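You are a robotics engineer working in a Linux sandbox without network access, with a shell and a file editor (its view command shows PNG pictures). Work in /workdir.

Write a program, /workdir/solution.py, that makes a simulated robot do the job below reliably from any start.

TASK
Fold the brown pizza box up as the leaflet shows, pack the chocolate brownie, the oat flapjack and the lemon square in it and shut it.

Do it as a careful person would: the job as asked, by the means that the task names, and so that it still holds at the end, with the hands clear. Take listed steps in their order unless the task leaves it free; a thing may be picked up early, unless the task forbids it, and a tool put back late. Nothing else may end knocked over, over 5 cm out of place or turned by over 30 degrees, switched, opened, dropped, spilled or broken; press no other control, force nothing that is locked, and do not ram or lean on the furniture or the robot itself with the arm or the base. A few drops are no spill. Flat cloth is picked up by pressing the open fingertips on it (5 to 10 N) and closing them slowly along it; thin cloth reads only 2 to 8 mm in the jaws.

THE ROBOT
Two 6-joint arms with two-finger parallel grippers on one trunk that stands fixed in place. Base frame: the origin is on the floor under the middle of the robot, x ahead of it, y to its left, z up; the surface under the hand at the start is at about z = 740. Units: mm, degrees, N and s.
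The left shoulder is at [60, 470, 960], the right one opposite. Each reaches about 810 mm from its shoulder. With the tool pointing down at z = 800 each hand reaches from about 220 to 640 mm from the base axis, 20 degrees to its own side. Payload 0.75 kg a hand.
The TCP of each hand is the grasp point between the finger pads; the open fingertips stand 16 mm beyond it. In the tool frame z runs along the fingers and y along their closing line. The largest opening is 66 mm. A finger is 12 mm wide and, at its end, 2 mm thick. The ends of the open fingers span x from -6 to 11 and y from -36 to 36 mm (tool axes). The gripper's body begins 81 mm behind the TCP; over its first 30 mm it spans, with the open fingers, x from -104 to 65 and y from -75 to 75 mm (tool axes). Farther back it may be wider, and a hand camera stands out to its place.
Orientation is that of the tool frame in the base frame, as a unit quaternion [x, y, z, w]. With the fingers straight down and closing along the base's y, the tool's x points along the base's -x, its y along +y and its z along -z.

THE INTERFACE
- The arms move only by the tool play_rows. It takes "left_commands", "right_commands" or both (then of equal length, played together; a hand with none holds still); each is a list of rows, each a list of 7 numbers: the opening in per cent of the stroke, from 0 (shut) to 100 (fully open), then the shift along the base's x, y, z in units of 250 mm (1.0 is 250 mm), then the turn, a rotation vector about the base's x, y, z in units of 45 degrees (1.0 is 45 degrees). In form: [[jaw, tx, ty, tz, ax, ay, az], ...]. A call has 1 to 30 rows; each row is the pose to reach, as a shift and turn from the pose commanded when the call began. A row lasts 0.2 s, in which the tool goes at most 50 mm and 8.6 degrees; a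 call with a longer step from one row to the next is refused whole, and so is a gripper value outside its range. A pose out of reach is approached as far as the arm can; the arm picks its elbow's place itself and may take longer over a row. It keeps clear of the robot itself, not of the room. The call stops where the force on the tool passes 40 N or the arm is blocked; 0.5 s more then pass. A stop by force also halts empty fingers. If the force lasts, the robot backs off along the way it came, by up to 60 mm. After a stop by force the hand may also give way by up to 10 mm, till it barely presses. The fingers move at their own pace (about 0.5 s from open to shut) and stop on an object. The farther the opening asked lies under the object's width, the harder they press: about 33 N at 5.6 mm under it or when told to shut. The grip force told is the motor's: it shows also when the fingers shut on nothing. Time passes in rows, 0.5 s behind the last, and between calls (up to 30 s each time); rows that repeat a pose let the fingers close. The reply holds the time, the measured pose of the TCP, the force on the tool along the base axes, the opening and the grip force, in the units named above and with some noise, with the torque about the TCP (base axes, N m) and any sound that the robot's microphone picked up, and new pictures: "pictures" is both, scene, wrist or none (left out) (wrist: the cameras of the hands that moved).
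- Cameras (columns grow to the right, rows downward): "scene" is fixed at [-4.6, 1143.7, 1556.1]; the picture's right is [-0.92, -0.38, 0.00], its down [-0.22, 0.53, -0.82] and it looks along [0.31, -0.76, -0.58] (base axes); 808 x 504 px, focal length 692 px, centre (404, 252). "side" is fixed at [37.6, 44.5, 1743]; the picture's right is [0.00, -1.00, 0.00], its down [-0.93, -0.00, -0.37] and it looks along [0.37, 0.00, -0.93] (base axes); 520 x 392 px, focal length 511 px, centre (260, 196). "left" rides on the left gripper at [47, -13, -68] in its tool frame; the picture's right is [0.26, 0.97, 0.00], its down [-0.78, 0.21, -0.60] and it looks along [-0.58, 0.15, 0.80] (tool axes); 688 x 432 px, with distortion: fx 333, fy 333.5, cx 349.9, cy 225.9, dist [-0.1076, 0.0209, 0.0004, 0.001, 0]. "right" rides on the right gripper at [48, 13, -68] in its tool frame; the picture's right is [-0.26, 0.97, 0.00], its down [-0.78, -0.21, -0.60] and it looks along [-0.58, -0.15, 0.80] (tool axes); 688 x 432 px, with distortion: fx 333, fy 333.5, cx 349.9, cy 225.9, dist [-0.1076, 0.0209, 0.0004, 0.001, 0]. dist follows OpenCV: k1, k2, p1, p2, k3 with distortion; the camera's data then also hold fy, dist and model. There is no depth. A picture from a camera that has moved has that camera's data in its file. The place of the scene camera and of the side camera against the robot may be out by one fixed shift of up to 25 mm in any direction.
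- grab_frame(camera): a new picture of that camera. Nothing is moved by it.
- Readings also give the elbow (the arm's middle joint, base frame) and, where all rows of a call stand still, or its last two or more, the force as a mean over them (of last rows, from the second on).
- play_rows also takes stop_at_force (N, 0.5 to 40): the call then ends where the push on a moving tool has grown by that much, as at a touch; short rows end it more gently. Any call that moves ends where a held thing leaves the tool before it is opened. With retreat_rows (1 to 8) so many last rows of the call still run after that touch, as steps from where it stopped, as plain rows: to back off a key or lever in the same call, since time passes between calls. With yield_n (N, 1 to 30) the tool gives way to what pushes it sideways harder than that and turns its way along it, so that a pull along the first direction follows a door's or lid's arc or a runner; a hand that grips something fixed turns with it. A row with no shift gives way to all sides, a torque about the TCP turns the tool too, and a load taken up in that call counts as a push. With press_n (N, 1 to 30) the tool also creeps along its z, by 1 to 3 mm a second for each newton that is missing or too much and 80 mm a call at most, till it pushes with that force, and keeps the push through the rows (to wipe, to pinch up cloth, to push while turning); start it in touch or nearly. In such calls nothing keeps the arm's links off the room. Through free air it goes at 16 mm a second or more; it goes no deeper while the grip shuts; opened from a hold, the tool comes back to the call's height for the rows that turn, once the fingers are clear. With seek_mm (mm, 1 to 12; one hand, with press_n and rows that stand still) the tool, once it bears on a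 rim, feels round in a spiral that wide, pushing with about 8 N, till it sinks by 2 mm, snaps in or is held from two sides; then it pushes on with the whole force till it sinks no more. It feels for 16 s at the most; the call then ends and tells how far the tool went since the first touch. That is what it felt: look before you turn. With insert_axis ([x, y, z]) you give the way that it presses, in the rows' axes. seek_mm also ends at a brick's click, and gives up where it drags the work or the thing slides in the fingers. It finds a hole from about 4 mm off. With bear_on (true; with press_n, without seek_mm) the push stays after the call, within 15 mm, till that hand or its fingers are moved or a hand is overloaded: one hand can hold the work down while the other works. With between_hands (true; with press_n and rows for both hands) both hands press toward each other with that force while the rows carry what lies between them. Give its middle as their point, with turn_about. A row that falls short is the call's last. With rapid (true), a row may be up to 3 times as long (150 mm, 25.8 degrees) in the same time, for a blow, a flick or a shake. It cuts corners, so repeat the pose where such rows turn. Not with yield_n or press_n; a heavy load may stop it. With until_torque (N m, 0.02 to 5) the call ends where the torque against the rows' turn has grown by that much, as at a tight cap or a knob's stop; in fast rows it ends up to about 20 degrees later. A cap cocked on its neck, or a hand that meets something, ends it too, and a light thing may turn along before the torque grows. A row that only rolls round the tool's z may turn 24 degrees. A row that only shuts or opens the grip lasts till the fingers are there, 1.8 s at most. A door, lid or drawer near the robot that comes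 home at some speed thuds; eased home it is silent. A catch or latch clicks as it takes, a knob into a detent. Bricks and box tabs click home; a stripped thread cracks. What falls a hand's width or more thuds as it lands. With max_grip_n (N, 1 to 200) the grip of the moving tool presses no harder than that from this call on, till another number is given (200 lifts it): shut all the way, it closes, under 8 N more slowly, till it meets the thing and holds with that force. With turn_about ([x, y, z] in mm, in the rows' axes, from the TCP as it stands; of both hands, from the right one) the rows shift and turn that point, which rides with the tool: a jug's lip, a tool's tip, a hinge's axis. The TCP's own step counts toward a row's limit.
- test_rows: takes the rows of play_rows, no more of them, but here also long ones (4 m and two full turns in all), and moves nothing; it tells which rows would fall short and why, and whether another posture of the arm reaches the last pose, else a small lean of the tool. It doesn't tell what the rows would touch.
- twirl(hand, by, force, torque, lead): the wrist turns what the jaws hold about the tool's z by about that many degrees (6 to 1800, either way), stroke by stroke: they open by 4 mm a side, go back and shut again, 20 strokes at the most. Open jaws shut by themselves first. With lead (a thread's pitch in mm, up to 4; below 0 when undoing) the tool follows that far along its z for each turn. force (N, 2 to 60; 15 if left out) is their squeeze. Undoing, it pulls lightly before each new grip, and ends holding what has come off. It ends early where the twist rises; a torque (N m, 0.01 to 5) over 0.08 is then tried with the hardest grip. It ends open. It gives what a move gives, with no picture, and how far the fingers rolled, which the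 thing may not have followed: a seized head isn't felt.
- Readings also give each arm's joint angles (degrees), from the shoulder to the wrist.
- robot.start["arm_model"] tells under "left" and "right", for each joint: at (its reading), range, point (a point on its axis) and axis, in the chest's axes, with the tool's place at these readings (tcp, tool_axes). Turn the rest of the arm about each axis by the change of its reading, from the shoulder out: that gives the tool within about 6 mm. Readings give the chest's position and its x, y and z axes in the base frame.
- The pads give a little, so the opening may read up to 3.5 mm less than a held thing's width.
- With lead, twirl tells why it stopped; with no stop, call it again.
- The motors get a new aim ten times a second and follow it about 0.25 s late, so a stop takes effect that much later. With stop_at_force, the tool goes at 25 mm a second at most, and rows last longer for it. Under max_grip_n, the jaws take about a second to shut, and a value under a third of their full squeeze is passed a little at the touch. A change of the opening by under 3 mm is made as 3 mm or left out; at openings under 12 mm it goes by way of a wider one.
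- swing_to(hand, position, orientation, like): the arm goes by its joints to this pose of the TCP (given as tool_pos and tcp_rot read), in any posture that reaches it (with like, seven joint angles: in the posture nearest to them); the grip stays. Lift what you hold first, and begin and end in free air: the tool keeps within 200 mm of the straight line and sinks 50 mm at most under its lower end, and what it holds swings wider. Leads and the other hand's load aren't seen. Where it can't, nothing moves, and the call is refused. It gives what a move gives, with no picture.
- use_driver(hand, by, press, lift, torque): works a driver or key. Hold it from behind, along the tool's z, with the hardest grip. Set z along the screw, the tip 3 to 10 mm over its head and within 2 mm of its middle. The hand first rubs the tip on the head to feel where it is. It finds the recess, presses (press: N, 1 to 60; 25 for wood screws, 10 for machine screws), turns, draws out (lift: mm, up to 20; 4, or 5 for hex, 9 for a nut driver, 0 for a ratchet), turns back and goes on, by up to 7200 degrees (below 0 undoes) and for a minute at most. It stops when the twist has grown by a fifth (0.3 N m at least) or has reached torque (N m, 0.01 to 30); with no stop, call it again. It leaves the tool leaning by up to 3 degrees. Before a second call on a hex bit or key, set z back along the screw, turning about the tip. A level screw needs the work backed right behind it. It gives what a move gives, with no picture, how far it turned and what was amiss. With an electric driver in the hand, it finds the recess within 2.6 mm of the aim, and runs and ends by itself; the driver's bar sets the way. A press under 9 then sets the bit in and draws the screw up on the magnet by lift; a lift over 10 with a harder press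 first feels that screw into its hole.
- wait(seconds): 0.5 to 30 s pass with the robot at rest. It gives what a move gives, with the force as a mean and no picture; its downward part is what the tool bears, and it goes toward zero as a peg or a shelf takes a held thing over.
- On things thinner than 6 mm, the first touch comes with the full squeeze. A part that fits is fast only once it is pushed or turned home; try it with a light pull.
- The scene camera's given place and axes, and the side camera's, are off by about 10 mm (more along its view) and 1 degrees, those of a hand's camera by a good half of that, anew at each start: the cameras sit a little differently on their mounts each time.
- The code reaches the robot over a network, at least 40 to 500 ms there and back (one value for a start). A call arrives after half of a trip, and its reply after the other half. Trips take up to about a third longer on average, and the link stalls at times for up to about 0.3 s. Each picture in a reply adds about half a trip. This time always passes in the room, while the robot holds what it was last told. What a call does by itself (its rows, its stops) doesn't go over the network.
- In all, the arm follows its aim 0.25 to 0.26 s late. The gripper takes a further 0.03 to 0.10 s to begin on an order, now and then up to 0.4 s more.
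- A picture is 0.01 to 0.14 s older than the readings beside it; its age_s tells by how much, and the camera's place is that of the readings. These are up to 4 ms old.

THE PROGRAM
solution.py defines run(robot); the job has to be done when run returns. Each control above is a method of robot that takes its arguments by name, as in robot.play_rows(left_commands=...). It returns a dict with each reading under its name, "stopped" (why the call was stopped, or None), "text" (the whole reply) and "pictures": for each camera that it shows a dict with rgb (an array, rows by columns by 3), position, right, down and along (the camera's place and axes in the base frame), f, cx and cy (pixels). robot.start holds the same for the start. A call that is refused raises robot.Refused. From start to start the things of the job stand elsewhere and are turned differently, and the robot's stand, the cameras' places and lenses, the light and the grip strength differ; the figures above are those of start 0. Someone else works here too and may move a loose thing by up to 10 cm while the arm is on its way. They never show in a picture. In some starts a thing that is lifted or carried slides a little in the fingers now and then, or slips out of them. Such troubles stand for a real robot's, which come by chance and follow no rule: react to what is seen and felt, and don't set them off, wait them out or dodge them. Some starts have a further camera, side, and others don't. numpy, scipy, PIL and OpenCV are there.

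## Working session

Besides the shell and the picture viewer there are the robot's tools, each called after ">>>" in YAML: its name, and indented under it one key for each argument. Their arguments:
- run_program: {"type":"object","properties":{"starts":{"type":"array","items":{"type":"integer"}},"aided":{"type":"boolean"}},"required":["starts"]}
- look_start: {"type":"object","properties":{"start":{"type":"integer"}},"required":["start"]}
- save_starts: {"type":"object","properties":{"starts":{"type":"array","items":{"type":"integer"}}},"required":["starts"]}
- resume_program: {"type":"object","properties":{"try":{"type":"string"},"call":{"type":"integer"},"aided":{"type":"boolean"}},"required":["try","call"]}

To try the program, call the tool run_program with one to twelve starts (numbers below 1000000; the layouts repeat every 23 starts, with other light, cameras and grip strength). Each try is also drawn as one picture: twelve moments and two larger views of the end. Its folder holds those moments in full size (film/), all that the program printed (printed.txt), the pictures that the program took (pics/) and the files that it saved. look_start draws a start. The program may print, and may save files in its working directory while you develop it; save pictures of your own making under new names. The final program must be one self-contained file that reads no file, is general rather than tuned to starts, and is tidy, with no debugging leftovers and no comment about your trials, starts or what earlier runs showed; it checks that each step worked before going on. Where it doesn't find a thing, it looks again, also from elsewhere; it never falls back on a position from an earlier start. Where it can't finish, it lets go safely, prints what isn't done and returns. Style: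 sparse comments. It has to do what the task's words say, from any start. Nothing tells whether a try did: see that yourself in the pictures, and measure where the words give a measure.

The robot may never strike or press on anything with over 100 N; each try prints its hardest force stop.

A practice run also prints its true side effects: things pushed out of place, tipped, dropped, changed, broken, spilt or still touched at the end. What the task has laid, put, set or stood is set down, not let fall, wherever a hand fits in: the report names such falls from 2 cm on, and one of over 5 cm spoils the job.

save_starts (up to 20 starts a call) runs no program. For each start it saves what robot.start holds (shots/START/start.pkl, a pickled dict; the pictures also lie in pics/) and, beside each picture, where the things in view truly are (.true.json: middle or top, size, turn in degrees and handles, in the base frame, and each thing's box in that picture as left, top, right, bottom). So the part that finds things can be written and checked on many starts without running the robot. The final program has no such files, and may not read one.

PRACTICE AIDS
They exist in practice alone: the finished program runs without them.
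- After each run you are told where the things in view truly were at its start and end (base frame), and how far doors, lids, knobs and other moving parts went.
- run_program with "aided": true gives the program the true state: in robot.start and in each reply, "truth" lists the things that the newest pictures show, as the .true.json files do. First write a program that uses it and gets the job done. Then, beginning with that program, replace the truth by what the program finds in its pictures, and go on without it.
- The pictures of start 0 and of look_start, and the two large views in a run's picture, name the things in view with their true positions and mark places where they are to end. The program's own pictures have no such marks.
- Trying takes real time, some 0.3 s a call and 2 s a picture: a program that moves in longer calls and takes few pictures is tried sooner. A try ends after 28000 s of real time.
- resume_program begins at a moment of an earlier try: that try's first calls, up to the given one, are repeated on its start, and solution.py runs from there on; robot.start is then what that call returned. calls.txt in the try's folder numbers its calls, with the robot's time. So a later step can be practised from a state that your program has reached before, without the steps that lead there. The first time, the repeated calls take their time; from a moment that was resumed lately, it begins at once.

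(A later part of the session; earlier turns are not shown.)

```bash
cd /workdir && cat src/core.py src/see.py
```

```text
import re
from collections import namedtuple
from contextlib import suppress
from functools import cache
from itertools import combinations, product

import numpy as np
import cv2
from scipy.optimize import least_squares, minimize
from scipy.spatial.transform import Rotation as Rot

X, Y, Z = np.eye(3)
ORIGIN = np.zeros(3)
TABLE = 740.0
JOINTS = [0, 1, 3, 4, 5, 6]
STIFF = np.array([1.2, 4.6, 6.0, 1.2, 2.0, 0.5])


class Trouble(Exception):
    pass


class OutOfReach(Trouble):
    pass


class Stopped(Trouble):
    pass


def vec(*a):
    return np.array(a, float)


def unit(v):
    return np.asarray(v, float) / np.linalg.norm(v)


def spin(w):
    return cv2.Rodrigues(np.radians(np.asarray(w, float)))[0]


def turn(axis, deg):
    return spin(unit(axis) * deg)


def rotvec(R):
    return Rot.from_matrix(R).as_rotvec(degrees=True)


def frame(z, y):
    z = unit(z)
    y = unit(y - z * (y @ z))
    return np.c_[np.cross(y, z), y, z]


class Arm:
    def __init__(self, rig, name):
        self.rig, self.name = rig, name
        start = rig.robot.start
        m = start['arm_model'][name]
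        chest = vec(0, 0, round(start['chest position'][2], -1))
        self.q0 = np.array(m['at'])[JOINTS]
        self.range = np.array(m['range'])[JOINTS]
        self.points = np.array(m['point'])[JOINTS] + chest
        self.axes = np.array([unit(a) for a in np.array(m['axis'])[JOINTS]])
        self.p0 = np.array(m['tcp']) + chest
        self.R0 = Rot.from_matrix(np.array(m['tool_axes']).T).as_matrix()
        R = Rot.from_quat(start[name + '_tcp_rot']).as_matrix()
        eye, axes = camera_pose(start['pictures'][name])
        self.mount = (eye - start[name + '_tool_pos']) @ R, R.T @ axes
        self.error, self.gains = np.zeros(15), np.ones(3)
        self.jaw, self.laden, self.adrift = 66.0, False, True
        self.slip = np.zeros(6)
        self.push = np.zeros(3)
        self.cmd = self.q = None

    @property
    def offset(self):
        return self.error[:6]

    @property
    def shift(self):
        return self.error[6:9]

    def camera(self, q, error):
        """The camera's true pose, given the errors of the joints, of the shoulder's place and of the camera's mount."""
        p, R, _, _ = self.chain(q + error[:6])
        return p + error[6:9] + R @ (self.mount[0] + error[9:12]), R @ spin(error[12:]) @ self.mount[1]

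    def chain(self, q):
        R, t = np.eye(3), np.zeros(3)
        P, A = np.zeros((6, 3)), np.zeros((6, 3))
        for i in range(6):
            P[i], A[i] = R @ self.points[i] + t, R @ self.axes[i]
            Q = spin(A[i] * (q[i] - self.q0[i]))
            R, t = Q @ R, Q @ (t - P[i]) + P[i]
        return R @ self.p0 + t, R @ self.R0, P, A

    def solve(self, p, R, q):
        q = np.array(q, float)
        for _ in range(30):
            p1, R1, P, A = self.chain(q)
            e = np.r_[p - p1, 3.5 * rotvec(R @ R1.T)]
            if np.abs(e).max() < 0.02:
                break
            J = np.r_[np.cross(A, p1 - P).T * np.pi / 180, 3.5 * A.T]
            d = J.T @ np.linalg.solve(J @ J.T + 0.002 * np.eye(6), e)
            q = np.clip(q + d * min(1, 25 / np.abs(d).max()), *self.range.T)
        return q, np.linalg.norm(e)

    def read(self, reply=None):
        r = reply or self.rig.last
        R = Rot.from_quat(r[self.name + '_tcp_rot']).as_matrix()
        q = np.array(r[self.name + '_joint angles'])[JOINTS]
        return self.solve(np.array(r[self.name + '_tool_pos']), R, q)[0]

    def pose(self):
        p, R, _, _ = self.chain(self.read() + self.offset)
        return p + self.shift, R

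    def at(self, point):
        p, R = self.pose()
        return p + R @ point

    def width(self):
        return self.rig.last[self.name + '_grip_width']

    def force(self):
        return np.array(self.rig.last[self.name + '_force'])

    def squeeze(self):
        return self.rig.last[self.name + '_grasp_force']

    def lead(self, q, slip, push):
        """How far the motors' aims must lie beyond the joints, against weight, friction and a push."""
        p, R, P, A = self.chain(q)
        mass = p - 110 * R[:, 2]
        sag = np.zeros(6)
        sag[1] = (np.cross(A[1], mass - P[1])[2] + np.cross(A[1], P[2] - P[1])[2]) / 800
        sag[2] = np.cross(A[2], mass - P[2])[2] / 600
        friction = vec(0.14, 0.05 + 0.75 * abs(sag[1]), 0.37, 0.2, 0.2, 0.17)
        return sag + friction * slip + self.strain(q, push)

    def strain(self, q, push):
        p, R, P, A = self.chain(q)
        return np.cross(A, p + 16 * R[:, 2] - P) @ push / 1000 / STIFF

    def swing(self, p, R, height=None):
        """Makes this the commanded pose, which after a stop is known only roughly: it is where the hand was before it sagged."""
        try:
            reply = self.rig.note(self.rig.robot.swing_to(hand=self.name, position=list(p), orientation=list(Rot.from_matrix(R).as_quat()),
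                                                          like=list(self.rig.last[self.name + '_joint angles'])))
            self.cmd, self.adrift = (p, R), bool(reply['stopped'])
        except self.rig.robot.Refused:
            p, R, _, _ = self.chain(self.read())
            self.cmd, self.adrift = (vec(*p[:2], height or p[2]), R), True

    def sync(self):
        if self.adrift or np.linalg.norm(self.pose()[0] - self.aim()[0]) > 12:
            p, R, _, _ = self.chain(self.read())
            self.swing(p + 8 * Z, R)
            self.q, self.slip, self.push = self.read() + self.offset, np.zeros(6), np.zeros(3)

    def aim(self, point=ORIGIN):
        p, R, _, _ = self.chain(self.q)
        return p + self.shift + R @ point, R

    def spans(self, p, R, spare=0):
        return np.linalg.norm(p - self.shift - 200 * R[:, 2] - self.points[1]) < 603 - spare

    def posture(self, p, R):
        """The joints for a pose, with the elbow up and the wrist not flipped; None if there are none."""
        if not self.spans(p, R):
            return None
        p = p - self.shift
        d = p - 200 * R[:, 2] - self.points[1]
        q = vec(self.axes[0, 2] * np.degrees(np.arctan2(d[1], d[0])), 20, 70, 0, 70, 0)
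        S = self.chain(q)[1].T @ R
        q[5] = np.sign(self.axes[5] @ self.R0[:, 2]) * np.degrees(np.arctan2(S[1, 0] - S[0, 1], S[0, 0] + S[1, 1]))
        q, miss = self.solve(p, R, q)
        return q if miss < 0.5 and q[4] > 0 else None

    def ease(self, poses):
        """The least room, in degrees, that the joints have along these poses; below 0 if the arm can't follow."""
        q = self.posture(*poses[0][:2])
        if q is None:
            return -1
        room = 90
        for p, R, *_ in poses:
            q1, miss = self.solve(p - self.shift, R, q)
            if miss > 0.5 or not self.spans(p, R) or np.abs(q1 - q).max() > 70:
                return -1
            q = q1
            room = min(room, *(q - self.range[:, 0] - 3), *(self.range[:, 1] - q - 3), 2 * q[4] - 16)
        return room

    def go(self, p, R, point=ORIGIN, jaw=None, **options):
        """Goes by the joints, through free air."""
        self.sync()
        q = self.posture(p - R @ point, R)
        if q is None:
            raise OutOfReach(f'the {self.name} hand cannot reach {p.round()}')
        n = int(np.abs((q - self.q) / (4, 4, 5, 7, 6, 7.5)).max()) + 2
        steps = [(self.q + (q - self.q) * t, ORIGIN, self.jaw if jaw is None else jaw) for t in np.arange(1, n + 1) / n]
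        return self.follow(steps, **options)

    def move(self, *goals, speed=35.0, rate=7.0, point=ORIGIN, push=ORIGIN, jaw=None, rest=0, **options):
        """Takes a point of the tool along true poses (p, R[, push[, jaw]]); speed and rate count per row."""
        (p, R), f, q = self.aim(point), self.push, self.q
        jaw = self.jaw if jaw is None else jaw
        steps = []
        for goal in goals:
            p1, R1 = goal[0], R if goal[1] is None else goal[1]
            f1 = goal[2] if len(goal) > 2 else push
            j0, jaw = jaw, goal[3] if len(goal) > 3 else jaw
            w = rotvec(R1 @ R.T)
            n = int(np.ceil(max(1e-3, np.linalg.norm(p1 - p) / speed, np.linalg.norm(w) / rate, np.linalg.norm(f1 - f) / 3)))
            for t in np.arange(1, n + 1) / n:
                Rt = spin(w * t) @ R
                q, miss = self.solve(p + (p1 - p) * t - Rt @ point - self.shift, Rt, q)
                if miss > 2:
                    raise OutOfReach(f'the {self.name} hand cannot reach {p1.round()}')
                steps.append((q, f + (f1 - f) * t, j0 + (jaw - j0) * t))
            p, R, f = p1, R1, f1
        return self.follow(steps + steps[-1:] * rest, **options)

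    def follow(self, steps, **options):
        poses = []
        for q, push, jaw in steps:
            self.slip = np.clip(self.slip + (q - self.q + self.strain(q, push - self.push)) / 0.15, -1, 1)
            self.q, self.push = q, push
            poses.append((*self.chain(q - self.offset + self.lead(q, self.slip, self.push))[:2], jaw))
        return self.play(poses, **options)

    def play(self, poses, pictures='none', **options):
        p, R = self.cmd
        rows = []
        for p1, R1, jaw in poses:
            w = rotvec(R1 @ R.T)
            n = int(np.ceil(max(1e-3, np.linalg.norm(p1 - p) / 49, np.linalg.norm(w) / 8.4)))
            rows += [(p + (p1 - p) * k / n, spin(w * k / n) @ R, jaw) for k in range(1, n + 1)]
            p, R = p1, R1
        while rows:
            p, R = self.cmd
            part = rows[:30]
            commands = [[float(np.clip(j / 0.66, 0, 100)), *((a - p) / 250), *(rotvec(B @ R.T) / 45)] for a, B, j in part]
            reply = self.rig.note(self.rig.robot.play_rows(
                **{self.name + '_commands': commands}, pictures=pictures if len(rows) <= 30 else 'none', **options))
            self.cmd, self.jaw, stop = part[-1][:2], part[-1][2], reply['stopped']
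            if stop:
                self.adrift = True
                self.other().restore()
            if stop and 'left the tool' in stop and not self.laden:
                rows = rows[int(re.search(r'row (\d+)', stop)[1]) - 1:]
                self.swing(*rows[0][:2], (self.chain(self.q - self.offset)[0] + rows[0][0] - rows[-1][0])[2])
                return self.play(rows, pictures, **options)
            short = [v for k, v in reply.items() if 'out of reach' in k]
            if stop or short:
                self.cmd, self.q, self.push, self.adrift = self.chain(self.read())[:2], self.read() + self.offset, ORIGIN, True
                raise (Stopped if stop else OutOfReach)(f'the {self.name} hand was stopped: {stop or short[0]}')
            rows = rows[30:]
        return reply

    def facing(self, p, toward=0, aside=0, roll=0):
        """The tool at p, tipped toward its shoulder and aside; at no roll the camera is on the shoulder's side."""
        out = unit((p - self.points[1]) * (1, 1, 0))
        across = np.cross(Z, out)
        return spin(aside * out - toward * across) @ frame(-Z, across) @ turn(Z, roll)

    def snap(self):
        self.sync()
        reply = self.grip(66, rows=1, pictures='wrist')
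        return self.read(), reply['pictures'][self.name]

    def view(self, shot=None):
        q, picture = shot or self.snap()
        return View(picture, *self.camera(q, self.error), self.gains, self.name)

    def gaze(self, target, R, height):
        """Brings the camera to where the target shows between the fingers, or as near to there as the arm gets."""
        ray = R @ self.mount[1] @ vec(0, -0.25, 1)
        ideal = target + ray * height / min(ray[2], -0.6) - R @ self.mount[0]
        ideal[2] = max(ideal[2], TABLE + height - 90)
        home = vec(380, 0.55 * self.points[1][1], ideal[2])
        for t in np.arange(0, 1.01, 0.1):
            p = ideal + t * (home - ideal)
            p[0] = np.clip(p[0], 310, 570)
            if self.ease([(p, R)]) > 0:
                self.go(p, R, jaw=66)
                return True
        return False

    def park(self):
        p = vec(340, 0.8 * self.points[1][1], TABLE + 280)
        self.go(p, self.facing(p), jaw=66)

    def other(self):
        return self.rig.left if self is self.rig.right else self.rig.right

    def restore(self):
        """A stop makes both hands' commanded poses the measured ones; this takes up the former one again."""
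        aim, self.cmd, self.adrift = self.cmd, self.chain(self.read())[:2], True
        self.play([(*aim, self.jaw)])

    def grip(self, jaw, rows=2, **options):
        return self.play([(*self.cmd, jaw)] * rows, **options)


class Rig:
    def __init__(self, robot):
        self.robot, self.last, self.clicks = robot, robot.start, 0
        self.arms = self.left, self.right = Arm(self, 'left'), Arm(self, 'right')

    def note(self, reply):
        if 'left_tool_pos' in reply:
            self.last = reply
        self.clicks += sum(line.count('click') for line in reply['text'].splitlines() if line.startswith('heard'))
        return reply

    def wait(self, seconds):
        self.note(self.robot.wait(seconds=seconds))


FINGERS = [[(0, 120), (232, 102), (235, 165), (112, 432), (0, 432)], [(455, 160), (688, 242), (688, 432), (462, 432), (430, 205)]]
BROWN = 0.17


def camera_pose(picture):
    return np.array(picture['position'], float), Rot.from_matrix(np.c_[picture['right'], picture['down'], picture['along']]).as_matrix()


class View:
    """A picture, and where its camera stood; hand names the gripper whose open fingers are in it."""

    def __init__(self, picture, p, R, gains=(1, 1, 1), hand=None):
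        self.p, self.R = p, R
        self.focal, self.centre = vec(picture['f'], picture.get('fy', picture['f'])), vec(picture['cx'], picture['cy'])
        self.dist = picture.get('dist', (0,) * 5)
        self.rgb = cv2.GaussianBlur(picture['rgb'].astype(np.float32), (0, 0), 0.8)
        red, green, blue = cv2.split((self.rgb + 10) * np.float32(gains))
        self.tint, self.redness, self.warmth, self.light = np.log(red / blue), np.log(red / green), red - blue, np.log(green)
        # Overexposed card is warmer than it shows.
        self.tint += 0.1 * np.clip((self.rgb[..., 0] - 245) / 10, 0, 1) * np.clip((245 - self.rgb[..., 2]) / 15, 0, 1)
        self.open = np.ones(red.shape, np.float32)
        for finger in FINGERS if hand else ():
            cv2.fillPoly(self.open, [np.int32([(u if hand == 'left' else 695 - u, v) for u, v in finger])], 0)
        dark = cv2.morphologyEx(np.uint8(self.rgb.max(2) < 0.36 * np.percentile(self.rgb.max(2), 95)), cv2.MORPH_OPEN, np.ones((5, 5)))
        self.clear = self.open * (1 - cv2.dilate(dark, np.ones((7, 7))))

    def project(self, P):
        Q = (P - self.p) @ self.R
        x, y = (Q[..., i] / np.maximum(Q[..., 2], 1) for i in (0, 1))
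        k1, k2, p1, p2, k3 = self.dist
        r = x * x + y * y
        g = 1 + r * (k1 + r * (k2 + r * k3))
        uv = np.stack([x * g + 2 * p1 * x * y + p2 * (r + 2 * x * x), y * g + p1 * (r + 2 * y * y) + 2 * p2 * x * y], -1)
        return np.where((r > 3)[..., None], -9, uv * self.focal + self.centre - 0.5).astype(np.float32)

    def sample(self, P, *layers):
        """The layers' values at a two-dimensional array of points; 0 outside the picture."""
        uv = self.project(P)
        return [cv2.remap(layer, uv, None, cv2.INTER_LINEAR) for layer in layers]

    def edges(self, box, reach):
        """Looks across the box's expected edges for the real ones, up to reach mm away."""
        P, N, which, cut, free = box.contour(self.p)
        uv = self.project(np.array([P, P + N]))
        pixel = 1 / np.clip(np.linalg.norm(uv[1] - uv[0], axis=1), 0.05, 20)
        step = np.maximum(0.7 * pixel, reach / 15)
        offset = step[:, None] * np.arange(-19, 20)
        warmth, tint, light, clear, opened = self.sample(
            P[:, None] + offset[..., None] * N[:, None], self.warmth, self.tint, self.light, self.clear, self.open)

        def drop(a):
            return a[:, 1:-5] + a[:, 2:-4] - a[:, 4:-2] - a[:, 5:-1]

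        outline = drop(warmth) / 60 * (tint[:, :-6] > BROWN) * (tint[:, :-6] - tint[:, 6:] > 0.12) * (np.minimum(clear[:, :-6], clear[:, 6:]) > 0.99)
        inner = abs(drop(light)) / 0.25 * (np.minimum(tint[:, :-6], tint[:, 6:]) > BROWN) * (np.minimum(opened[:, :-6], opened[:, 6:]) > 0.99)
        strength = np.where(free[:, None], outline, inner)
        best = (strength * (abs(offset[:, 3:-3]) < (reach + 0.7 * pixel)[:, None]))[:, 1:-1].argmax(1) + 1
        rows = np.arange(len(P))
        a, b, c = (strength[rows, best + i] for i in (-1, 0, 1))
        miss = offset[rows, best + 3] + step * np.clip(0.5 * (a - c) / np.minimum(a - 2 * b + c, -1e-6), -0.5, 0.5)
        shown = np.where(free, clear[:, 15:24].min(1), opened[:, 15:24].min(1)) > 0.99
        found = (b > 0.5) & (b >= np.maximum(a, c)) & (abs(miss) < reach + pixel)
        return Edges(P, N, which, free, miss, np.hypot(0.6 * pixel, 0.3 + 0.2 * cut), shown, found)


Edges = namedtuple('Edges', 'points normals which free miss noise shown found')


def fit(box, views, creases=(), reaches=(16, 10, 6, 4, 2.5, 2), firm=(0.6, 0.12), slack=(20, 10), skip=()):
    """Moves the box, the named creases and, as far as firm lets them, the cameras onto the edges in the views.

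    Each crease comes with the doubt about its angle. Returns the box, the share of its outline that was met,
    and the information matrix of the unknowns.
    """
    box, count = box.bent({}), 3 + len(creases)
    spread = np.r_[slack[0], slack[0], slack[1], [creases[name] for name in creases], np.tile(np.repeat(firm, 3), len(views))]
    total = np.zeros(len(spread))
    for reach in reaches:
        frames, rows, misses, noises, shown = box.frames(), [], [], [], 0
        for i, view in enumerate(views):
            e = view.edges(box, reach)
            use = e.found & (e.free | (reach < 3)) & ~np.isin(e.which, skip)
            P, N = e.points[use], e.normals[use]
            J = np.zeros((len(P), len(spread)))
            J[:, :2], J[:, 2] = N[:, :2], np.radians(np.cross(P - box(0, 0, 0), N)[:, 2])
            for k, name in enumerate(creases):
                (R, t), panel = frames[name], PANELS[name]
                J[:, 3 + k] = np.radians(np.cross(P - R @ panel.hinge - t, N) @ R @ np.cross(panel.out, Z)) * np.isin(e.which[use], carried(name))
            J[:, count + 6 * i:count + 6 * i + 6] = -np.c_[N, np.radians(np.cross(P - view.p, N))]
            rows.append(J)
            misses.append(e.miss[use])
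            noises.append(e.noise[use] * np.where(e.free[use], 1, 3))
            shown += (e.shown & e.free).sum()
        J, miss, noise = np.concatenate(rows), np.concatenate(misses), np.concatenate(noises)
        x = np.zeros(len(spread))
        for scale in reach / np.arange(1.5, 7):
            width = np.hypot(noise, scale)
            weight = 0.2 / width ** 2 / (1 + ((miss - J @ x) / width) ** 2) ** 2
            H = J.T @ (J * weight[:, None]) + np.diag(spread ** -2.0)
            x = np.linalg.solve(H, J.T @ (weight * miss) - total / spread ** 2)
        total += x
        box.x, box.y, box.yaw = vec(box.x, box.y, box.yaw) + x[:3]
        for name, change in zip(creases, x[3:]):
            box.angle[name] += change
        for view, change in zip(views, x[count:].reshape(-1, 6)):
            view.p, view.R = view.p + change[:3], spin(change[3:]) @ view.R
    met = sum((e.found & e.free & (abs(e.miss) < 3 * e.noise)).sum() for e in (view.edges(box, 3) for view in views))
    return box, met / max(shown, 30), H


def tally(box, views):
    """For each panel, how much of its edges should show and how much of that is found."""
    edges = [view.edges(box, 1.5) for view in views]
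    return [sum(np.bincount(e.which, e.shown * np.where(e.free, 1, 0.6) * (e.found | every), len(PANELS)) for e in edges) for every in (True, False)]


def merit(box, views):
    shown, found = tally(box, views)
    return 1.5 * found.sum() - 0.5 * shown.sum()


def scan(box, views, name, low, high):
    """The box with this crease at the angle that brings out the most edges."""
    angle = box.angle[name]
    return max((box.bent({name: a}) for a in np.arange(low, high + 1, 3.0)), key=lambda b: merit(b, views) - 0.03 * abs(b.angle[name] - angle))


def recognise(guess, views, unsure, lenient=False):
    """The box as the views show it, or None; unsure holds ranges for the creases that may have moved."""
    doubts = {name: 3 + 7 * lenient for name, angle in guess.angle.items() if angle or name in unsure}
    doubts.update({name: 8 for name in EARS if guess.angle[name] < 20 < guess.angle[PANELS[name].parent]})
    box, met, H = fit(guess, views, doubts, reaches=(25, 16, 10, 6, 4, 2.5, 2), skip=[i for name in unsure for i in carried(name)])
    if np.linalg.inv(H).diagonal()[:2].max() > 3 ** 2:
        return None
    if unsure:
        fits = []
        for shape in (box, *(box.bent({name: pick(span) for name, span in unsure.items()}) for pick in (min, np.mean)))[:len(unsure)]:
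            for name in [name for name in PANELS if name in unsure]:
                shape = scan(shape, views, name, *unsure[name])
            fits += [fit(shape, views, {**doubts, **dict.fromkeys(unsure, doubt)}, reaches=reaches)
                     for doubt, reaches in ((20, (16, 10, 6, 4, 2.5, 2)), (4, (4, 2.5, 2)))]
        box, met, _ = max(fits, key=lambda fitted: merit(fitted[0], views))
    return box if met > (0.75 if lenient else 0.85) else None


class Grid:
    """Square cells on a level plane."""

    def __init__(self, centre, half, cell, z=TABLE):
        self.cell, self.low = cell, np.array(centre[:2]) - half
        x, y = (self.low[i] + cell * np.arange(int(2 * np.broadcast_to(half, 2)[i] / cell) + 1) for i in (0, 1))
        self.points = np.dstack([*np.meshgrid(x, y), np.full((len(y), len(x)), z)])

    def cover(self, shapes, eye=None):
        """The cells that convex bodies hide from the eye, or from straight above."""
        mask = np.zeros(self.points.shape[:2], np.uint8)
        for P in shapes:
            if eye is not None:
                P = eye + (P - eye) * ((eye[2] - self.points[0, 0, 2]) / np.maximum(eye[2] - P[:, 2:], 20))
            cv2.fillConvexPoly(mask, cv2.convexHull(np.int32(8 * (P[:, :2] - self.low) / self.cell)), 1, shift=3)
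        return mask


def balance(views):
    """Gains for red, green and blue that take the camera's cast off the flat blank, the warmest large thing in view."""
    points = Grid((490, 150), (170, 400), 10).points
    tint, redness, clear = np.concatenate([view.sample(points, view.tint, view.redness, view.clear) for view in views], 1)
    card = (clear > 0.99) & (abs(tint - np.percentile(tint[clear > 0.99], 88)) < 0.06)
    red, blue = 0.12 - np.median(redness[card]), 0.4 - np.median(tint[card])
    return np.exp([red, 0, red - blue])


def search(box, views, span, turns):
    """The place, within span mm and so many degrees, at which the box's outline covers the most card."""
    grid, inner = Grid(box(0, 70, 0), 400 + span, 4), Grid(box(0, 70, 0), 400, 4)
    cards = []
    for view in views:
        tint, clear = view.sample(grid.points, view.tint, view.clear)
        cards.append(np.clip((tint - BROWN) * 10, -1, 1) * clear)
    ranked = []
    for yaw in box.yaw + np.arange(-turns, turns + 1, 3):
        shapes = box.moved(box.x, box.y, yaw).corners()
        score = sum(cv2.matchTemplate(card, np.float32(inner.cover(shapes, view.p)), cv2.TM_CCORR) for card, view in zip(cards, views))
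        _, most, _, (i, j) = cv2.minMaxLoc(score)
        ranked.append((most, box.x + 4 * i - span, box.y + 4 * j - span, yaw))
    return box.moved(*max(ranked)[1:])


class Table:
    """Where the table's near edge runs, and how far each place on it is from the other things."""

    def __init__(self, box, views):
        self.grid = grid = Grid((450, 200), (400, 650), 4)
        card, around = (cv2.dilate(grid.cover(box.corners()), np.ones((n, n))) > 0 for n in (5, 25))
        bare, seen, steps, looks = np.zeros((4, *card.shape))
        for view in views:
            tint, light, clear, opened = view.sample(grid.points, view.tint, view.light, view.clear, view.open)
            usable = cv2.erode(np.uint8((opened > 0.99) & ~card), np.ones((1, 5)))
            steps[:, 2:-2] += (abs(light[:, 4:] - light[:, :-4]) + 2 * abs(tint[:, 4:] - tint[:, :-4]) > 0.16) * usable[:, 2:-2]
            looks += usable
            ring = around & ~card & (clear > 0.99)
            if ring.sum() > 300:
                bare += (clear > 0.99) & (abs(tint - np.median(tint[ring])) < 0.08)
                seen += clear > 0.99
        # Of the long straight steps in colour, the table's edge is the last one ahead of the robot.
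        near = (abs(grid.points[..., 1] - 250) < 450) & (grid.points[..., 0] < 420) & (looks > 0)
        share = (near * steps / np.maximum(looks, 1)).sum(0) / np.maximum(near.sum(0), 50)
        self.edge = grid.points[0, share > 0.75 * share.max(), 0].max() - 6
        free = (bare > 0.25 * seen) | card | (grid.points[..., 0] < self.edge + 16)
        free = cv2.morphologyEx(np.uint8(free), cv2.MORPH_CLOSE, np.ones((5, 5)))
        self.gap = grid.cell * (cv2.distanceTransform(free, cv2.DIST_L2, 5) - cv2.distanceTransform(1 - free, cv2.DIST_L2, 5))

    def room(self, box, points):
        """The least gap between points of the box and other things; a raised point may stand over the board's rim."""
        cells = np.int32(((points @ box.R.T + box(0, 0, 0))[:, :2] - self.grid.low) / self.grid.cell + 0.5)
        i, j = np.clip(cells, 0, np.array(self.gap.shape[::-1]) - 1).T
        return (self.gap[j, i] + 16 * (points[:, 2] > 14)).min()


ERRORS = vec(1, 1, 1, 3, 3, 3, 6, 4, 1.5, 4, 4, 4, 0.6, 0.6, 0.6)


def sight(box, view, rough):
    """Where a camera of unknown error stood against the flat blank, and how well that is known; None if it can't tell."""
    seen = search(box, [view], 120, 12) if rough else box
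    for first in ((25,), (50, 50, 40, 30, 25), (60, 60, 40, 40, 25))[:3 if rough else 1]:
        seen, met, H = fit(seen, [view], reaches=(*first, 16, 10, 6, 4, 2.5, 2), firm=(20, 8), slack=(1e-3, 1e-3))
        if met > 0.9:
            spread = np.linalg.inv(H[3:, 3:]) + np.diag([0.4] * 3 + [0.07] * 3) ** 2
            return seen.local(view.p), seen.R.T @ view.R, np.linalg.cholesky(np.linalg.inv(spread)).T


def calibrate(box, sights):
    """Finds the blank's place and the arms' errors that explain the sights; tells which share of them agrees."""
    arms = list(sights)

    def misses(x):
        placed, out = box.moved(*x[:3]), []
        for arm, error in zip(arms, x[3:].reshape(-1, 15)):
            for q, p, R, weight in sights[arm]:
                eye, axes = arm.camera(q, error)
                out.append(weight @ np.r_[placed(*p) - eye, rotvec(placed.R @ R @ axes.T)])
        return np.array(out)

    x = np.r_[box.x, box.y, box.yaw, np.concatenate([arm.error for arm in arms])]
    trust = np.ones((sum(map(len, sights.values())), 1))
    for _ in range(4):
        x = least_squares(lambda x: np.r_[(misses(x) * trust).ravel(), x[3:] / np.tile(ERRORS, len(arms))], x, max_nfev=4).x
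        size = np.linalg.norm(misses(x), axis=1, keepdims=True)
        trust = 1 / np.sqrt(1 + (size / max(4, np.median(size))) ** 4)
    for arm, error in zip(arms, x[3:].reshape(-1, 15)):
        arm.error = error
    return box.moved(*x[:3]), np.mean(size < 7)
```

```bash
cd /workdir && cat src/act.py src/box.py; tail -30 runs/118_start231/calls.txt | cut -c1-250 | head -5; ls runs/118_start231 runs/118_start234; cat runs/118_start231/printed.txt
```

```text
TIP = vec(3.5, 0, 16)


def tip(jaw, side, back=0.0):
    return vec(3.5, side * (jaw / 2 + back), 16)


def cos(a):
    return np.cos(np.radians(a))


def sin(a):
    return np.sin(np.radians(a))


def either(arm, Q, *points):
    """Of the two ways round, the one that leaves the joints more room with the fingertips at these points."""
    return max((Q, Q @ turn(Z, 180)), key=lambda R: arm.ease([(p - R @ TIP, R) for p in points]))


def hold(arm, p, R, press=18, jaw=0):
    arm.go(p + 70 * Z - 20 * R[:, 2], R, point=TIP, jaw=jaw)
    arm.move((p + 10 * Z, None), point=TIP, speed=20)
    arm.move((p, None), (p, None, -press * Z), point=TIP, speed=5)


def unhold(arm, height=110):
    p = arm.at(TIP)
    arm.move((p, None), (p + 15 * Z, None), point=TIP, speed=5)
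    arm.move((p + height * Z, None), point=TIP)


def sink(arm, p, point):
    """Presses harder and harder till this point of the tool is down at p."""
    for press in range(0, 15, 2):
        arm.move((p, None, -press * Z), point=point, speed=3, rest=1)
        if arm.at(point)[2] < p[2] + 1:
            break


class Crease:
    """A hand at work on a panel whose parent lies flat: the inner fingertip stands on the parent, the outer one moves the panel."""

    def __init__(self, arm, box, name):
        self.arm, self.box, self.name, self.panel = arm, box, name, PANELS[name]
        self.length = max((PANELS[list(PANELS)[i]].corners - self.panel.hinge).dot(self.panel.out).max() for i in carried(name)[:2])
        ranked = []
        for self.along in (10, 30, -10) if 'wing' in name else (0, 20, -20):
            for self.lean in (0, -8, 8):
                for self.side in (1, -1):
                    room = self.ease()
                    ranked.append((min(room, 24) - abs(self.lean) / 2 - 50 * (room < 0), room, self.along, self.lean, self.side))
            if max(ranked)[0] >= 20:
                break
        _, self.room, self.along, self.lean, self.side = max(ranked)

    def ease(self):
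        poses = [(self.spot(d) - self.tilt(a) @ self.heel(w), self.tilt(a)) for d, a, w in ((12, -3, 66), (12, 20, 60), (12, 31, 40), (0, 44, 3), (42, 38, 22))]
        return self.arm.ease(poses)

    def suits(self, box):
        self.box = box
        return self.ease() > 0

    @property
    def inward(self):
        return -self.box.R @ self.panel.out

    def spot(self, d):
        out = self.panel.out
        return self.box(*(self.panel.hinge + self.along * abs(np.cross(out, Z)) - out * (d + 2) + CARD / 2 * Z))

    def tilt(self, a):
        return turn(np.cross(Z, self.inward), a) @ turn(self.inward, self.lean) @ frame(-Z, self.side * self.inward)

    def heel(self, jaw):
        """The inner fingertip's lowest corner."""
        return tip(jaw, self.side, 2) - 5.6 * np.sign(round(self.tilt(0)[2, 0], 2)) * X

    def foot(self):
        return vec(*self.arm.at(self.heel(self.arm.width()))[:2], TABLE + CARD)

    def firm(self):
        """Friction in the joints takes from a press when the arm draws in, and adds to it when it reaches out."""
        return 17 - 3 * np.tanh(4 * self.inward @ unit(self.spot(0) - self.arm.points[1]))

    def hover(self):
        self.arm.go(self.spot(12) + 115 * Z, self.tilt(0), point=self.heel(66), jaw=66)

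    def touch(self, p):
        """Presses the inner fingertip down on p; returns what has to be added to a press for it to come true."""
        self.arm.move((p, None), (p, None, -12 * Z), point=self.heel(66), speed=5)
        return 0.8 * np.clip(20 - self.arm.force()[2], -8, 6)

    def land(self, d):
        """Sets the inner fingertip on the card, d from the crease, and the outer one on the table; returns tilt and added press."""
        arm, heel, p, a = self.arm, self.heel(66), self.spot(d), -CARD / 1.15
        arm.move((p + 10 * Z, self.tilt(a)), point=heel, speed=18, jaw=66)
        extra = self.touch(p)
        gap = arm.at(heel)[2] - arm.at(heel * (1, -1, 1))[2] - CARD
        if abs(gap) > 0.25:
            a += np.clip(gap, -3, 3) / 1.2
            arm.move((p, self.tilt(a)), point=heel, push=-(12 + extra) * Z)
        return a, extra

    def rock(self, p, path, **options):
        """With the inner fingertip staying on p, goes through (tilt, jaw, press)."""
        return self.arm.move(*[(p - self.tilt(a) @ self.heel(w), self.tilt(a), -f * Z, w) for a, w, f in path], **options)

    def roll(self, tilts, press, creep=0):
        """Rocks over the inner fingertip while the jaws keep their grip; creep is how far that fingertip slides meanwhile."""
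        p, w = self.foot(), self.arm.width()
        self.arm.move(*[(p - creep * a / 40 * self.inward - self.tilt(a) @ self.heel(w - 5 * (a / 40) ** 2), self.tilt(a)) for a in tilts], push=-press * Z)

    def stroke(self, angle, grip, rate, most, relief):
        """Pinches the panel's edge and takes it up some way; tells whether it is 'upright' in the jaws, was 'raised' or has 'slipped'."""
        arm = self.arm
        a, extra = self.land(min(18, 60.5 - self.length * cos(angle)))
        press = extra + (self.firm() if angle < 12 else 14) - relief
        if angle < 4:
            arm.move((arm.aim()[0] + 4 * self.inward, None), push=-(12 + extra) * Z, jaw=0, max_grip_n=8, rest=2)
            a, press = a + 1.2, press + 3
            self.roll([a], 12 + extra)
            arm.move((arm.aim()[0], None), push=-press * Z)
            if grip > 14:
                more = 0.9 * (grip - 14)
                arm.move((arm.aim()[0], None), push=-(press + np.clip(29 - relief - arm.force()[2], 0, more)) * Z)
                press = min(press + more, 31)
        else:
            arm.move((arm.aim()[0] + 4 * self.inward, None), push=-press * Z, jaw=0, max_grip_n=10.5, rest=2)
        arm.grip(0, rows=4 if angle > 26 else 1, max_grip_n=grip)
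        if arm.width() < 30 and angle > 10:
            return 'upright'
        if arm.width() > 30:
            self.roll(np.arange(a + rate, most, rate), press, 5 * (angle > 16))
            a = most - 2
        w, p = arm.width(), self.foot()
        self.rock(p, [(a * (1 - t), w + (66 - w) * t, press * min(0.4, 1 - t)) for t in (0, 0.15, 0.35, 0.6, 0.8, 1)], jaw=w)
        arm.move((p + 10 * Z, None), (p + 55 * Z, None), (self.spot(12) + 115 * Z, None), point=self.heel(66), speed=20)
        return 'raised' if w > 30 else 'slipped'

    def bend(self, tilt):
        """Clamps the upright panel and lays it over."""
        arm, p = self.arm, self.foot()
        arm.move((p, self.tilt(0)), point=self.heel(3), push=-7 * Z, max_grip_n=200, rest=1)
        arm.move((p, self.tilt(tilt)), point=self.heel(3), rate=4, push=-7 * Z)
        arm.move((p, self.tilt(0)), point=self.heel(3), rate=5, push=-4 * Z)
        arm.move((p - 12 * self.inward + 6 * Z, None, ORIGIN, 50), point=TIP, speed=12)
        self.leave()

    def sweep(self, jaw, dwell, relief, d=42):
        """With the inner fingertip standing d from the crease, the outer one takes the raised panel over toward it."""
        arm, p = self.arm, self.spot(d)
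        arm.move((self.spot(12) + 45 * Z, self.tilt(4)), (self.spot(12) + 10 * Z, None), point=self.heel(66), speed=18, jaw=66, max_grip_n=200)
        arm.move((p + 10 * Z, None), point=self.heel(66), speed=15)
        press = self.firm() + self.touch(p) - relief
        path = [(t, min(66, d * cos(t) + self.length * cos(a - t) + 2), press) for a in (68, 76, 84, 92) for t in [a - 55]]
        path += [(38, w, press) for w in np.linspace(path[-1][1], 22, 12)]
        path += [(38 - 10 * t, 22 + (jaw - 22) * t, press) for t in (0.25, 0.5, 0.75, 1) if jaw < 22]
        self.rock(p, path, rest=1)
        arm.rig.wait(dwell)
        self.rock(p, [(38, w, f) for w, f in zip(np.linspace(22, 66, 8), np.linspace(press, 4, 8))] + [(10, 66, 0)])
        self.leave()

    def leave(self):
        self.arm.move((self.arm.aim()[0] + 108 * Z, self.tilt(0)), speed=20)


def withdraw(arm):
    """Takes the hand up out of whatever it was at."""
    p, R = arm.pose()
    if p[2] < TABLE + 200:
        jaw = max(arm.jaw, arm.width() + 12) if arm.width() > 1.5 else arm.jaw
        for lift in (ORIGIN, 20 * (Z - R[:, 2]), 20 * (Z - R[:, 2]) + max(0, TABLE + 160 - p[2]) * Z):
            with suppress(Trouble):
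                arm.move((p + lift, R), speed=12, jaw=min(jaw, 66), rest=1)
    arm.park()


def ear_pose(box, name, angle, side, wall=92):
    sx, sy = np.sign(PANELS[name].hinge[:2])
    R = frame(-Z, box.bent({PANELS[name].parent: 90, name: angle}).frames()[name][0] @ Z * side)
    p = box.bent({PANELS[name].parent: wall, name: angle}).on(name, vec(sx * 119, sy * 124, CARD / 2))
    return vec(*p[:2], TABLE + 30) - R @ TIP, R


def ear_way(arm, box, name):
    """The room that the joints have in folding an ear, and the way round that gives it."""
    def room(side):
        poses = [ear_pose(box, name, angle, side) for angle in (-15, 50, 100, 156)]
        return min(arm.ease(poses), arm.ease([(p + 60 * Z, R) for p, R in poses[:3]]))

    return max((room(side), side) for side in (1, -1))


def fold_ear(arm, box, name, dwell):
    """Twists an ear in with the jaws; a push would bend the side wall instead."""
    start, side = box.angle[name], ear_way(arm, box, name)[1]
    p, R = ear_pose(box, name, start, side, box.angle[PANELS[name].parent])
    arm.go(p + 60 * Z, R, jaw=36)
    arm.move((p, R), speed=15)
    arm.move((*ear_pose(box, name, start, side), ORIGIN, 0), speed=4, max_grip_n=200, rest=2)
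    arm.move(*[ear_pose(box, name, angle, side) for angle in np.linspace(start, 156, 24)[1:]], rest=1)
    arm.rig.wait(dwell)
    p, R = ear_pose(box, name, 90, side, 86)
    arm.move(*[ear_pose(box, name, angle, side) for angle in np.linspace(150, 96, 9)], (p, R), (p, R, ORIGIN, 26), (p, R), (p + 60 * Z, R), speed=15)


def pinch_way(arm, box, x):
    p = box(x, -85, 17)
    R = either(arm, box.R @ frame(-Z, Y), p, p + 75 * Z)
    return arm.ease([(p + h * Z - R @ TIP, R) for h in (-14, 75)]), p, R


def pinch_wall(arm, box, x, grip):
    """Squeezes the doubled front wall and strokes it downward, which draws the tabs into their slots."""
    _, p, R = pinch_way(arm, box, x)
    arm.go(p + 75 * Z, R, point=TIP, jaw=34)
    arm.move((p, None), point=TIP, speed=12)
    arm.grip(0, rows=5, max_grip_n=grip)
    arm.move((p - 4 * Z, None, -16 * Z), point=TIP, speed=2, rest=1)
    arm.move((p - 14 * Z, None, -18 * Z), point=TIP, speed=2, rest=2)
    arm.move((p - 10 * Z, None, -4 * Z), (p - 10 * Z, None, ORIGIN, 34), (p + 75 * Z, None), point=TIP, speed=15)


def front_pose(box, u, z, lean, jaw=0, push=0, press=0, side=0):
    """The hand at the front wall, with its lower fingertip u inside the wall's crease."""
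    R = box.R @ turn(X, lean) @ turn(Y, -side) @ frame(-Z, Y)
    return box(0, u - 89, z) - R @ tip(jaw, -1), R, box.R @ vec(0, push, -press), jaw


def wedge_lean(z):
    """With the fingertips low, the hand stands steeper so that its body clears the cakes."""
    return np.interp(z, (4, 28), (39, 48))


def under_front(box, angle, force=0.0, reach=40):
    """The fingertips under the inner wall, reach mm from the wall top's crease, with the front wall at this angle."""
    shape = box.bent({'front': angle})
    _, y, z = box.local(shape.on('inner', vec(0, -137 - reach, 0)))
    _, push, lift = force * box.R.T @ shape.frames()['inner'][0] @ Z
    return front_pose(box, y + 89, max(z, 4), wedge_lean(z), 0, push, -lift)


def raising(box):
    """Poses that wedge the fingertips under the inner wall's lifted edge and push the front wall upright."""
    _, y, z = box.local(box.bent({'front': 0}).on('inner', vec(0, -190.8, 0)))
    way = [front_pose(box, y + 89 + u, h, wedge_lean(h), 0, push) for u, h, push in ((-30, 60, 0), (-12, 4, 0), (0.55 * z, 4, 1))]
    return way + [under_front(box, angle, 3, max(40, 46 - angle / 5)) for angle in range(4, 101, 8)]


def top_pose(box, side, front, lean, back=0.0):
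    """The fingertips on both faces of the wall top, at its crease with the front wall."""
    R = box.R @ turn(X, lean) @ frame(-Z, side * Y)
    return box.bent({'front': front}).on('front', vec(0, -136.5, CARD / 2)) - R @ (TIP + back * Z), R


def top_way(arm, box):
    return max((arm.ease([top_pose(box, side, 55, lean, back) for lean, back in ((14, 80), (14, 0), (-15, 0), (-43, 0))]), side) for side in (1, -1))


def fold_top(arm, box, dwell):
    """Creases the wall top; the jaws cover the crease next to it, which would give way first."""
    start, side = box.angle['front'], top_way(arm, box)[1]
    arm.go(*top_pose(box, side, start, 14, 80), jaw=36)
    arm.move(top_pose(box, side, start, 14), speed=15)
    arm.move((*top_pose(box, side, start, 14), ORIGIN, 0), speed=4, max_grip_n=200, rest=3)
    arm.move(*[(*top_pose(box, side, start + (38 - start) * t, 14 - 57 * t), -7 * min(1, 2 * t) * Z) for t in np.linspace(0, 1, 14)], rest=1)
    arm.rig.wait(dwell)
    arm.move(*[top_pose(box, side, 46, lean) for lean in np.linspace(-38, -6, 6)])
    arm.move((*top_pose(box, side, 46, -6), ORIGIN, 36), rest=2)
    arm.move(top_pose(box, side, 46, -6, 80), speed=15)


# The lower finger bears the front wall while the upper one takes the inner wall over: share of the sideways lean, u, z, lean, jaw, push, press.
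ROLL = [(0, -66, 28, 45, 44, 0, 0), (0, -36, 24, 45, 44, 1, 0), (0, -23, 33, 45, 44, 3, -1), (0, -14, 37, 45, 44, 3, -1), (0, -10, 38, 45, 44, 2, 0),
        (0, -10, 38, 30, 43, 1, 3), (0.4, -10, 38, 16, 40, 0, 6), (0.8, -9, 36, 5, 37, 0, 8), (1, -5, 28, 0, 31, 0, 6), (1, -2.5, 21, -1, 20, 0, 4),
        (1, -2, 19, -1, 14, 0, 2), (1, -5, 10, -1, 23, 0, 0), (1, 3.5, 9, -1, 0, 0, 0), (1, 3.5, 5, -1, 0, 0, 14), (1, -12, 8, -1, 32, 0, 0)]
ROLL_LEANS = 0, 10, 20, 30


def rolling(box, side):
    return [front_pose(box, *row, side=side * share) for share, *row in ROLL]


def wing_pose(box, angle, along, side, rise=0.0):
    """The hand on the left wing, with the back wall and the lid in line at this angle."""
    R, t = box.bent({'back': angle, 'lid': 0}).frames()['lid']
    Q = R @ turn(Y, 7) @ turn(X, -47) @ frame(-Z, side * X)
    return R @ vec(-78.5, along, 14) + t + rise * Z - Q @ TIP, Q


def wing_way(arm, box):
    return max((min(arm.ease([wing_pose(box, angle, along, side) for angle in (0, 25, 50, 76)]), 10), along, side) for along in (245, 205) for side in (1, -1))


def lift_lid(arm, box):
    """Creases the back wall by the lid's wing; a push from below would bend the lid's own crease."""
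    way, start = wing_way(arm, box)[1:], box.angle['back']
    arm.go(*wing_pose(box, start, *way, 70), jaw=28)
    arm.move(wing_pose(box, start, *way), speed=15)
    arm.grip(0, rows=4, max_grip_n=15)
    arm.move(*[wing_pose(box, angle, *way) for angle in np.linspace(start, 76, 16)], rest=1)
    arm.rig.wait(20)
    arm.move(*[wing_pose(box, angle, *way) for angle in np.linspace(76, 30, 10)])
    arm.grip(28, rows=3)
    p, R = arm.aim()
    arm.move((p - 60 * R[:, 2], R), speed=15)


def lid_pose(box, angle, side, gap=0.0):
    """Where shut fingers stand to bear the lid from behind at this angle from the table."""
    lean = np.interp(angle, (100, 180), (42, 15))
    R = box.R @ turn(X, -lean) @ frame(-Z, side * X)
    shape, up, away = box.bent({'back': min(angle, 90), 'lid': max(angle - 90, 0)}), -R[:, 2], box.R @ vec(0, cos(lean), -sin(lean))
    if angle < 90 - lean:
        p = shape.on('lid', vec(0, 306.5, 0)) - 25 * up + (6 + gap) * away
    else:
        p = shape.on('lid', vec(0, np.interp(angle, (48, 80, 100, 150), (281.5, 215, 215, 298)), -gap - 6 * abs(sin(angle + lean))))
    return p - R @ TIP, R


def lid_way(arm, box):
    return max((arm.ease([lid_pose(box, angle, side) for angle in (40, 60, 90, 120, 152)]), side) for side in (1, -1))


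def push_lid(arm, box, end):
    """Gets behind the lid and takes it up to this angle from the table; returns the way round that the hand is."""
    side, start = lid_way(arm, box)[1], box.angle['back'] + min(box.angle['lid'], 5)
    p, R = lid_pose(box, start, side, 25)
    arm.go(p - 50 * R[:, 2] + 90 * Z, R, jaw=0)
    arm.move((p - 50 * R[:, 2], R), (p, R), speed=20, max_grip_n=200)
    arm.move(*[lid_pose(box, angle, side) for angle in np.arange(start, start + 12, 1.5)], speed=6)
    arm.move(*[lid_pose(box, angle, side) for angle in np.linspace(start + 12, end, int(end - start) // 4)], rest=1)
    return side


def flap_spot(box, lid, flap, gap=0.0):
    return box.bent({'back': 90, 'lid': lid, 'flap': flap}).on('flap', vec(0, 334, -gap))


def tucking(box, lean=44):
    return box.R @ turn(X, lean) @ frame(-Z, Y)


def backstop(box):
    return box(0, 93.5, 1), box.R @ turn(X, -17) @ frame(-Z, Y)


CARD = 3.0
SIDES = 'left side', 'right side'
WINGS = 'left wing', 'right wing'
EARS = 'left front ear', 'left back ear', 'right back ear', 'right front ear'


def blank():
    """Each panel's parent, a point of its crease, its outward direction and its outline, all as the blank lies flat."""
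    def both(half):
        return half + [(-x, y) for x, y in half[::-1]]

    parts = {
        'base': (None, (0, 0), (0, 0), both([(84, -89), (84, 89)])),
        'front': ('base', (0, -89), (0, -1), both([(84.3, -137), (84.3, -89)])),
        'top': ('front', (0, -137), (0, -1), both([(81, -144), (81, -137)])),
        'inner': ('top', (0, -144), (0, -1), both([(78, -190.8), (81, -144)])),
        'back': ('base', (0, 89), (0, 1), both([(84, 89), (84, 137)])),
        'lid': ('back', (0, 137), (0, 1), both([(80, 137), (80, 305)])),
        'flap': ('lid', (0, 305), (0, 1), both([(74.3, 305), (63, 344)])),
    }
    for name, s in (('left', -1), ('right', 1)):
        for part, parent, hinge, out, line in (
                (' side', 'base', (84, 0), (1, 0), [(84, -85.7), (132, -85.7), (132, 85.7), (84, 85.7)]),
                (' tab', 'inner', (46, -190.8), (0, -1), [(30, -193.7), (62, -193.7), (62, -190.8), (30, -190.8)]),
                (' front ear', name + ' side', (108, -85.7), (0, -1), [(87, -145.5), (120, -145.5), (130, -127.5), (130, -85.7), (87, -85.7)]),
                (' back ear', name + ' side', (108, 85.7), (0, 1), [(87, 85.7), (130, 85.7), (130, 119.5), (120.3, 140), (87, 140)]),
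                (' wing', 'lid', (80, 221), (1, 0), [(80, 141), (93, 147.4), (106.2, 160.8), (114.2, 175), (119.2, 185.5), (119.2, 282), (80, 297)])):
            parts[name + part] = parent, (s * hinge[0], hinge[1]), (s * out[0], out[1]), [(s * x, y) for x, y in line[::s]]
    return {name: Panel(*part) for name, part in parts.items()}


class Panel:
    def __init__(self, parent, hinge, out, outline):
        self.parent, self.hinge, self.out = parent, vec(*hinge, CARD / 2), vec(*out, 0)
        a = np.array([(*p, 0) for p in outline], float)
        b = np.roll(a, -1, 0)
        sides = np.array([unit(n) for n in np.cross(b - a, Z)])
        self.corners = np.r_[a, a + CARD * Z]
        self.normals, self.levels = np.r_[sides, [Z, -Z]], np.r_[(sides * a).sum(1), CARD, 0]
        # Points along the edges, each with the normals of the cut side and of the face that meet there.
        rim = [(p + t * (q - p) + CARD * Z * (face > 0), n, face * Z) for p, q, n in zip(a, b, sides) for face in (1, -1)
               for count in [int(np.linalg.norm(q - p) / 5)] for t in (np.arange(count) + 0.5) / max(count, 1)]
        self.rim, self.cut, self.face = np.transpose(rim, (1, 0, 2))


PANELS = blank()


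class Box:
    def __init__(self, x, y, yaw, angle=None):
        self.x, self.y, self.yaw = x, y, yaw
        self.angle = dict(angle or dict.fromkeys(PANELS, 0.0))

    @property
    def R(self):
        return turn(Z, self.yaw)

    @property
    def closure(self):
        """The lid's angle from the table; 180 is shut."""
        return self.angle['back'] + self.angle['lid']

    def __call__(self, *p):
        return vec(self.x, self.y, TABLE) + self.R @ vec(*p)

    def local(self, p):
        return (p - self(0, 0, 0)) @ self.R

    def bent(self, angles):
        return Box(self.x, self.y, self.yaw, {**self.angle, **angles})

    def moved(self, x, y, yaw):
        return Box(x, y, yaw, self.angle)

    def frames(self):
        out = {'base': (self.R, self(0, 0, 0))}
        for name, panel in PANELS.items():
            if panel.parent:
                R, t = out[panel.parent]
                Q = turn(np.cross(panel.out, Z), self.angle[name])
                out[name] = R @ Q, t + R @ (panel.hinge - Q @ panel.hinge)
        return out

    def on(self, name, p):
        """Where a point of a panel is, given as the blank lies flat."""
        R, t = self.frames()[name]
        return R @ p + t

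    def corners(self):
        return [PANELS[name].corners @ R.T + t for name, (R, t) in self.frames().items()]

    def footprint(self):
        """Points of the edges that are near the table, in the box's own axes."""
        points = np.concatenate([self.local(PANELS[name].rim[::3] @ R.T + t) for name, (R, t) in self.frames().items()])
        return points[points[:, 2] < 35]

    def cast(self, eye, points):
        """How far along the rays from the eye to the points each panel is met; 1 is at the point."""
        depths = []
        for name, (R, t) in self.frames().items():
            panel = PANELS[name]
            slope = (points - eye) @ R @ panel.normals.T
            reach = (panel.levels - panel.normals @ ((eye - t) @ R)) / np.where(abs(slope) < 1e-9, 1e-9, slope)
            enter, leave = np.where(slope <= -1e-9, reach, 0).max(1), np.where(slope > -1e-9, reach, 9).min(1)
            depths.append(np.where(enter < leave, enter, np.inf))
        return np.array(depths)

    def contour(self, eye):
        """The edges that show from the eye: points, outward normals, panels, widths of the cut side, and whether no card is behind."""
        found = []
        for i, (name, (R, t)) in enumerate(self.frames().items()):
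            panel = PANELS[name]
            ray = panel.rim - (eye - t) @ R
            a, b = (ray * panel.cut).sum(1)[:, None], (ray * panel.face).sum(1)[:, None]
            normal = (abs(b) * panel.cut + abs(a) * panel.face) / np.hypot(a, b)
            cut = CARD * (a < 0) * abs(a) / np.hypot(a, b)
            found.append(np.c_[panel.rim @ R.T + t, normal @ R.T, np.full(len(ray), i), cut][a[:, 0] * b[:, 0] < 0])
        found = np.concatenate(found)
        P, N, which, cut = found[:, :3], found[:, 3:6], found[:, 6].astype(int), found[:, 7]
        far = np.linalg.norm(P - eye, axis=1)
        own, near, wide = (self.cast(eye, P + d * N) for d in (-0.3, 1.0, 4.0))
        behind = (np.minimum(near, wide).min(0) - 1) * far
        keep = (own.argmin(0) == which) & (behind > 7)
        return (P - 0.3 * cut[:, None] * N)[keep], N[keep], which[keep], cut[keep], np.isinf(behind[keep])


def carried(name):
    """The numbers of the panels that turn with this one."""
    names = [name]
    for other, panel in PANELS.items():
        if panel.parent in names:
            names.append(other)
    return [list(PANELS).index(n) for n in names]
914 2535.2 s grab_frame
915 2535.6 s grab_frame
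916 2538.9 s play_rows
917 2540.1 s play_rows
918 2543.2 s play_rows
runs/118_start231:
calls.txt
film
film.png
pics
printed.txt
solution.py

runs/118_start234:
calls.txt
film
film.png
pics
printed.txt
solution.py
the right hand cannot reach [427.  70. 904.]; trying again
the box is not found; trying again
Stopped: the box is not found. Not done: shutting the lid.
```

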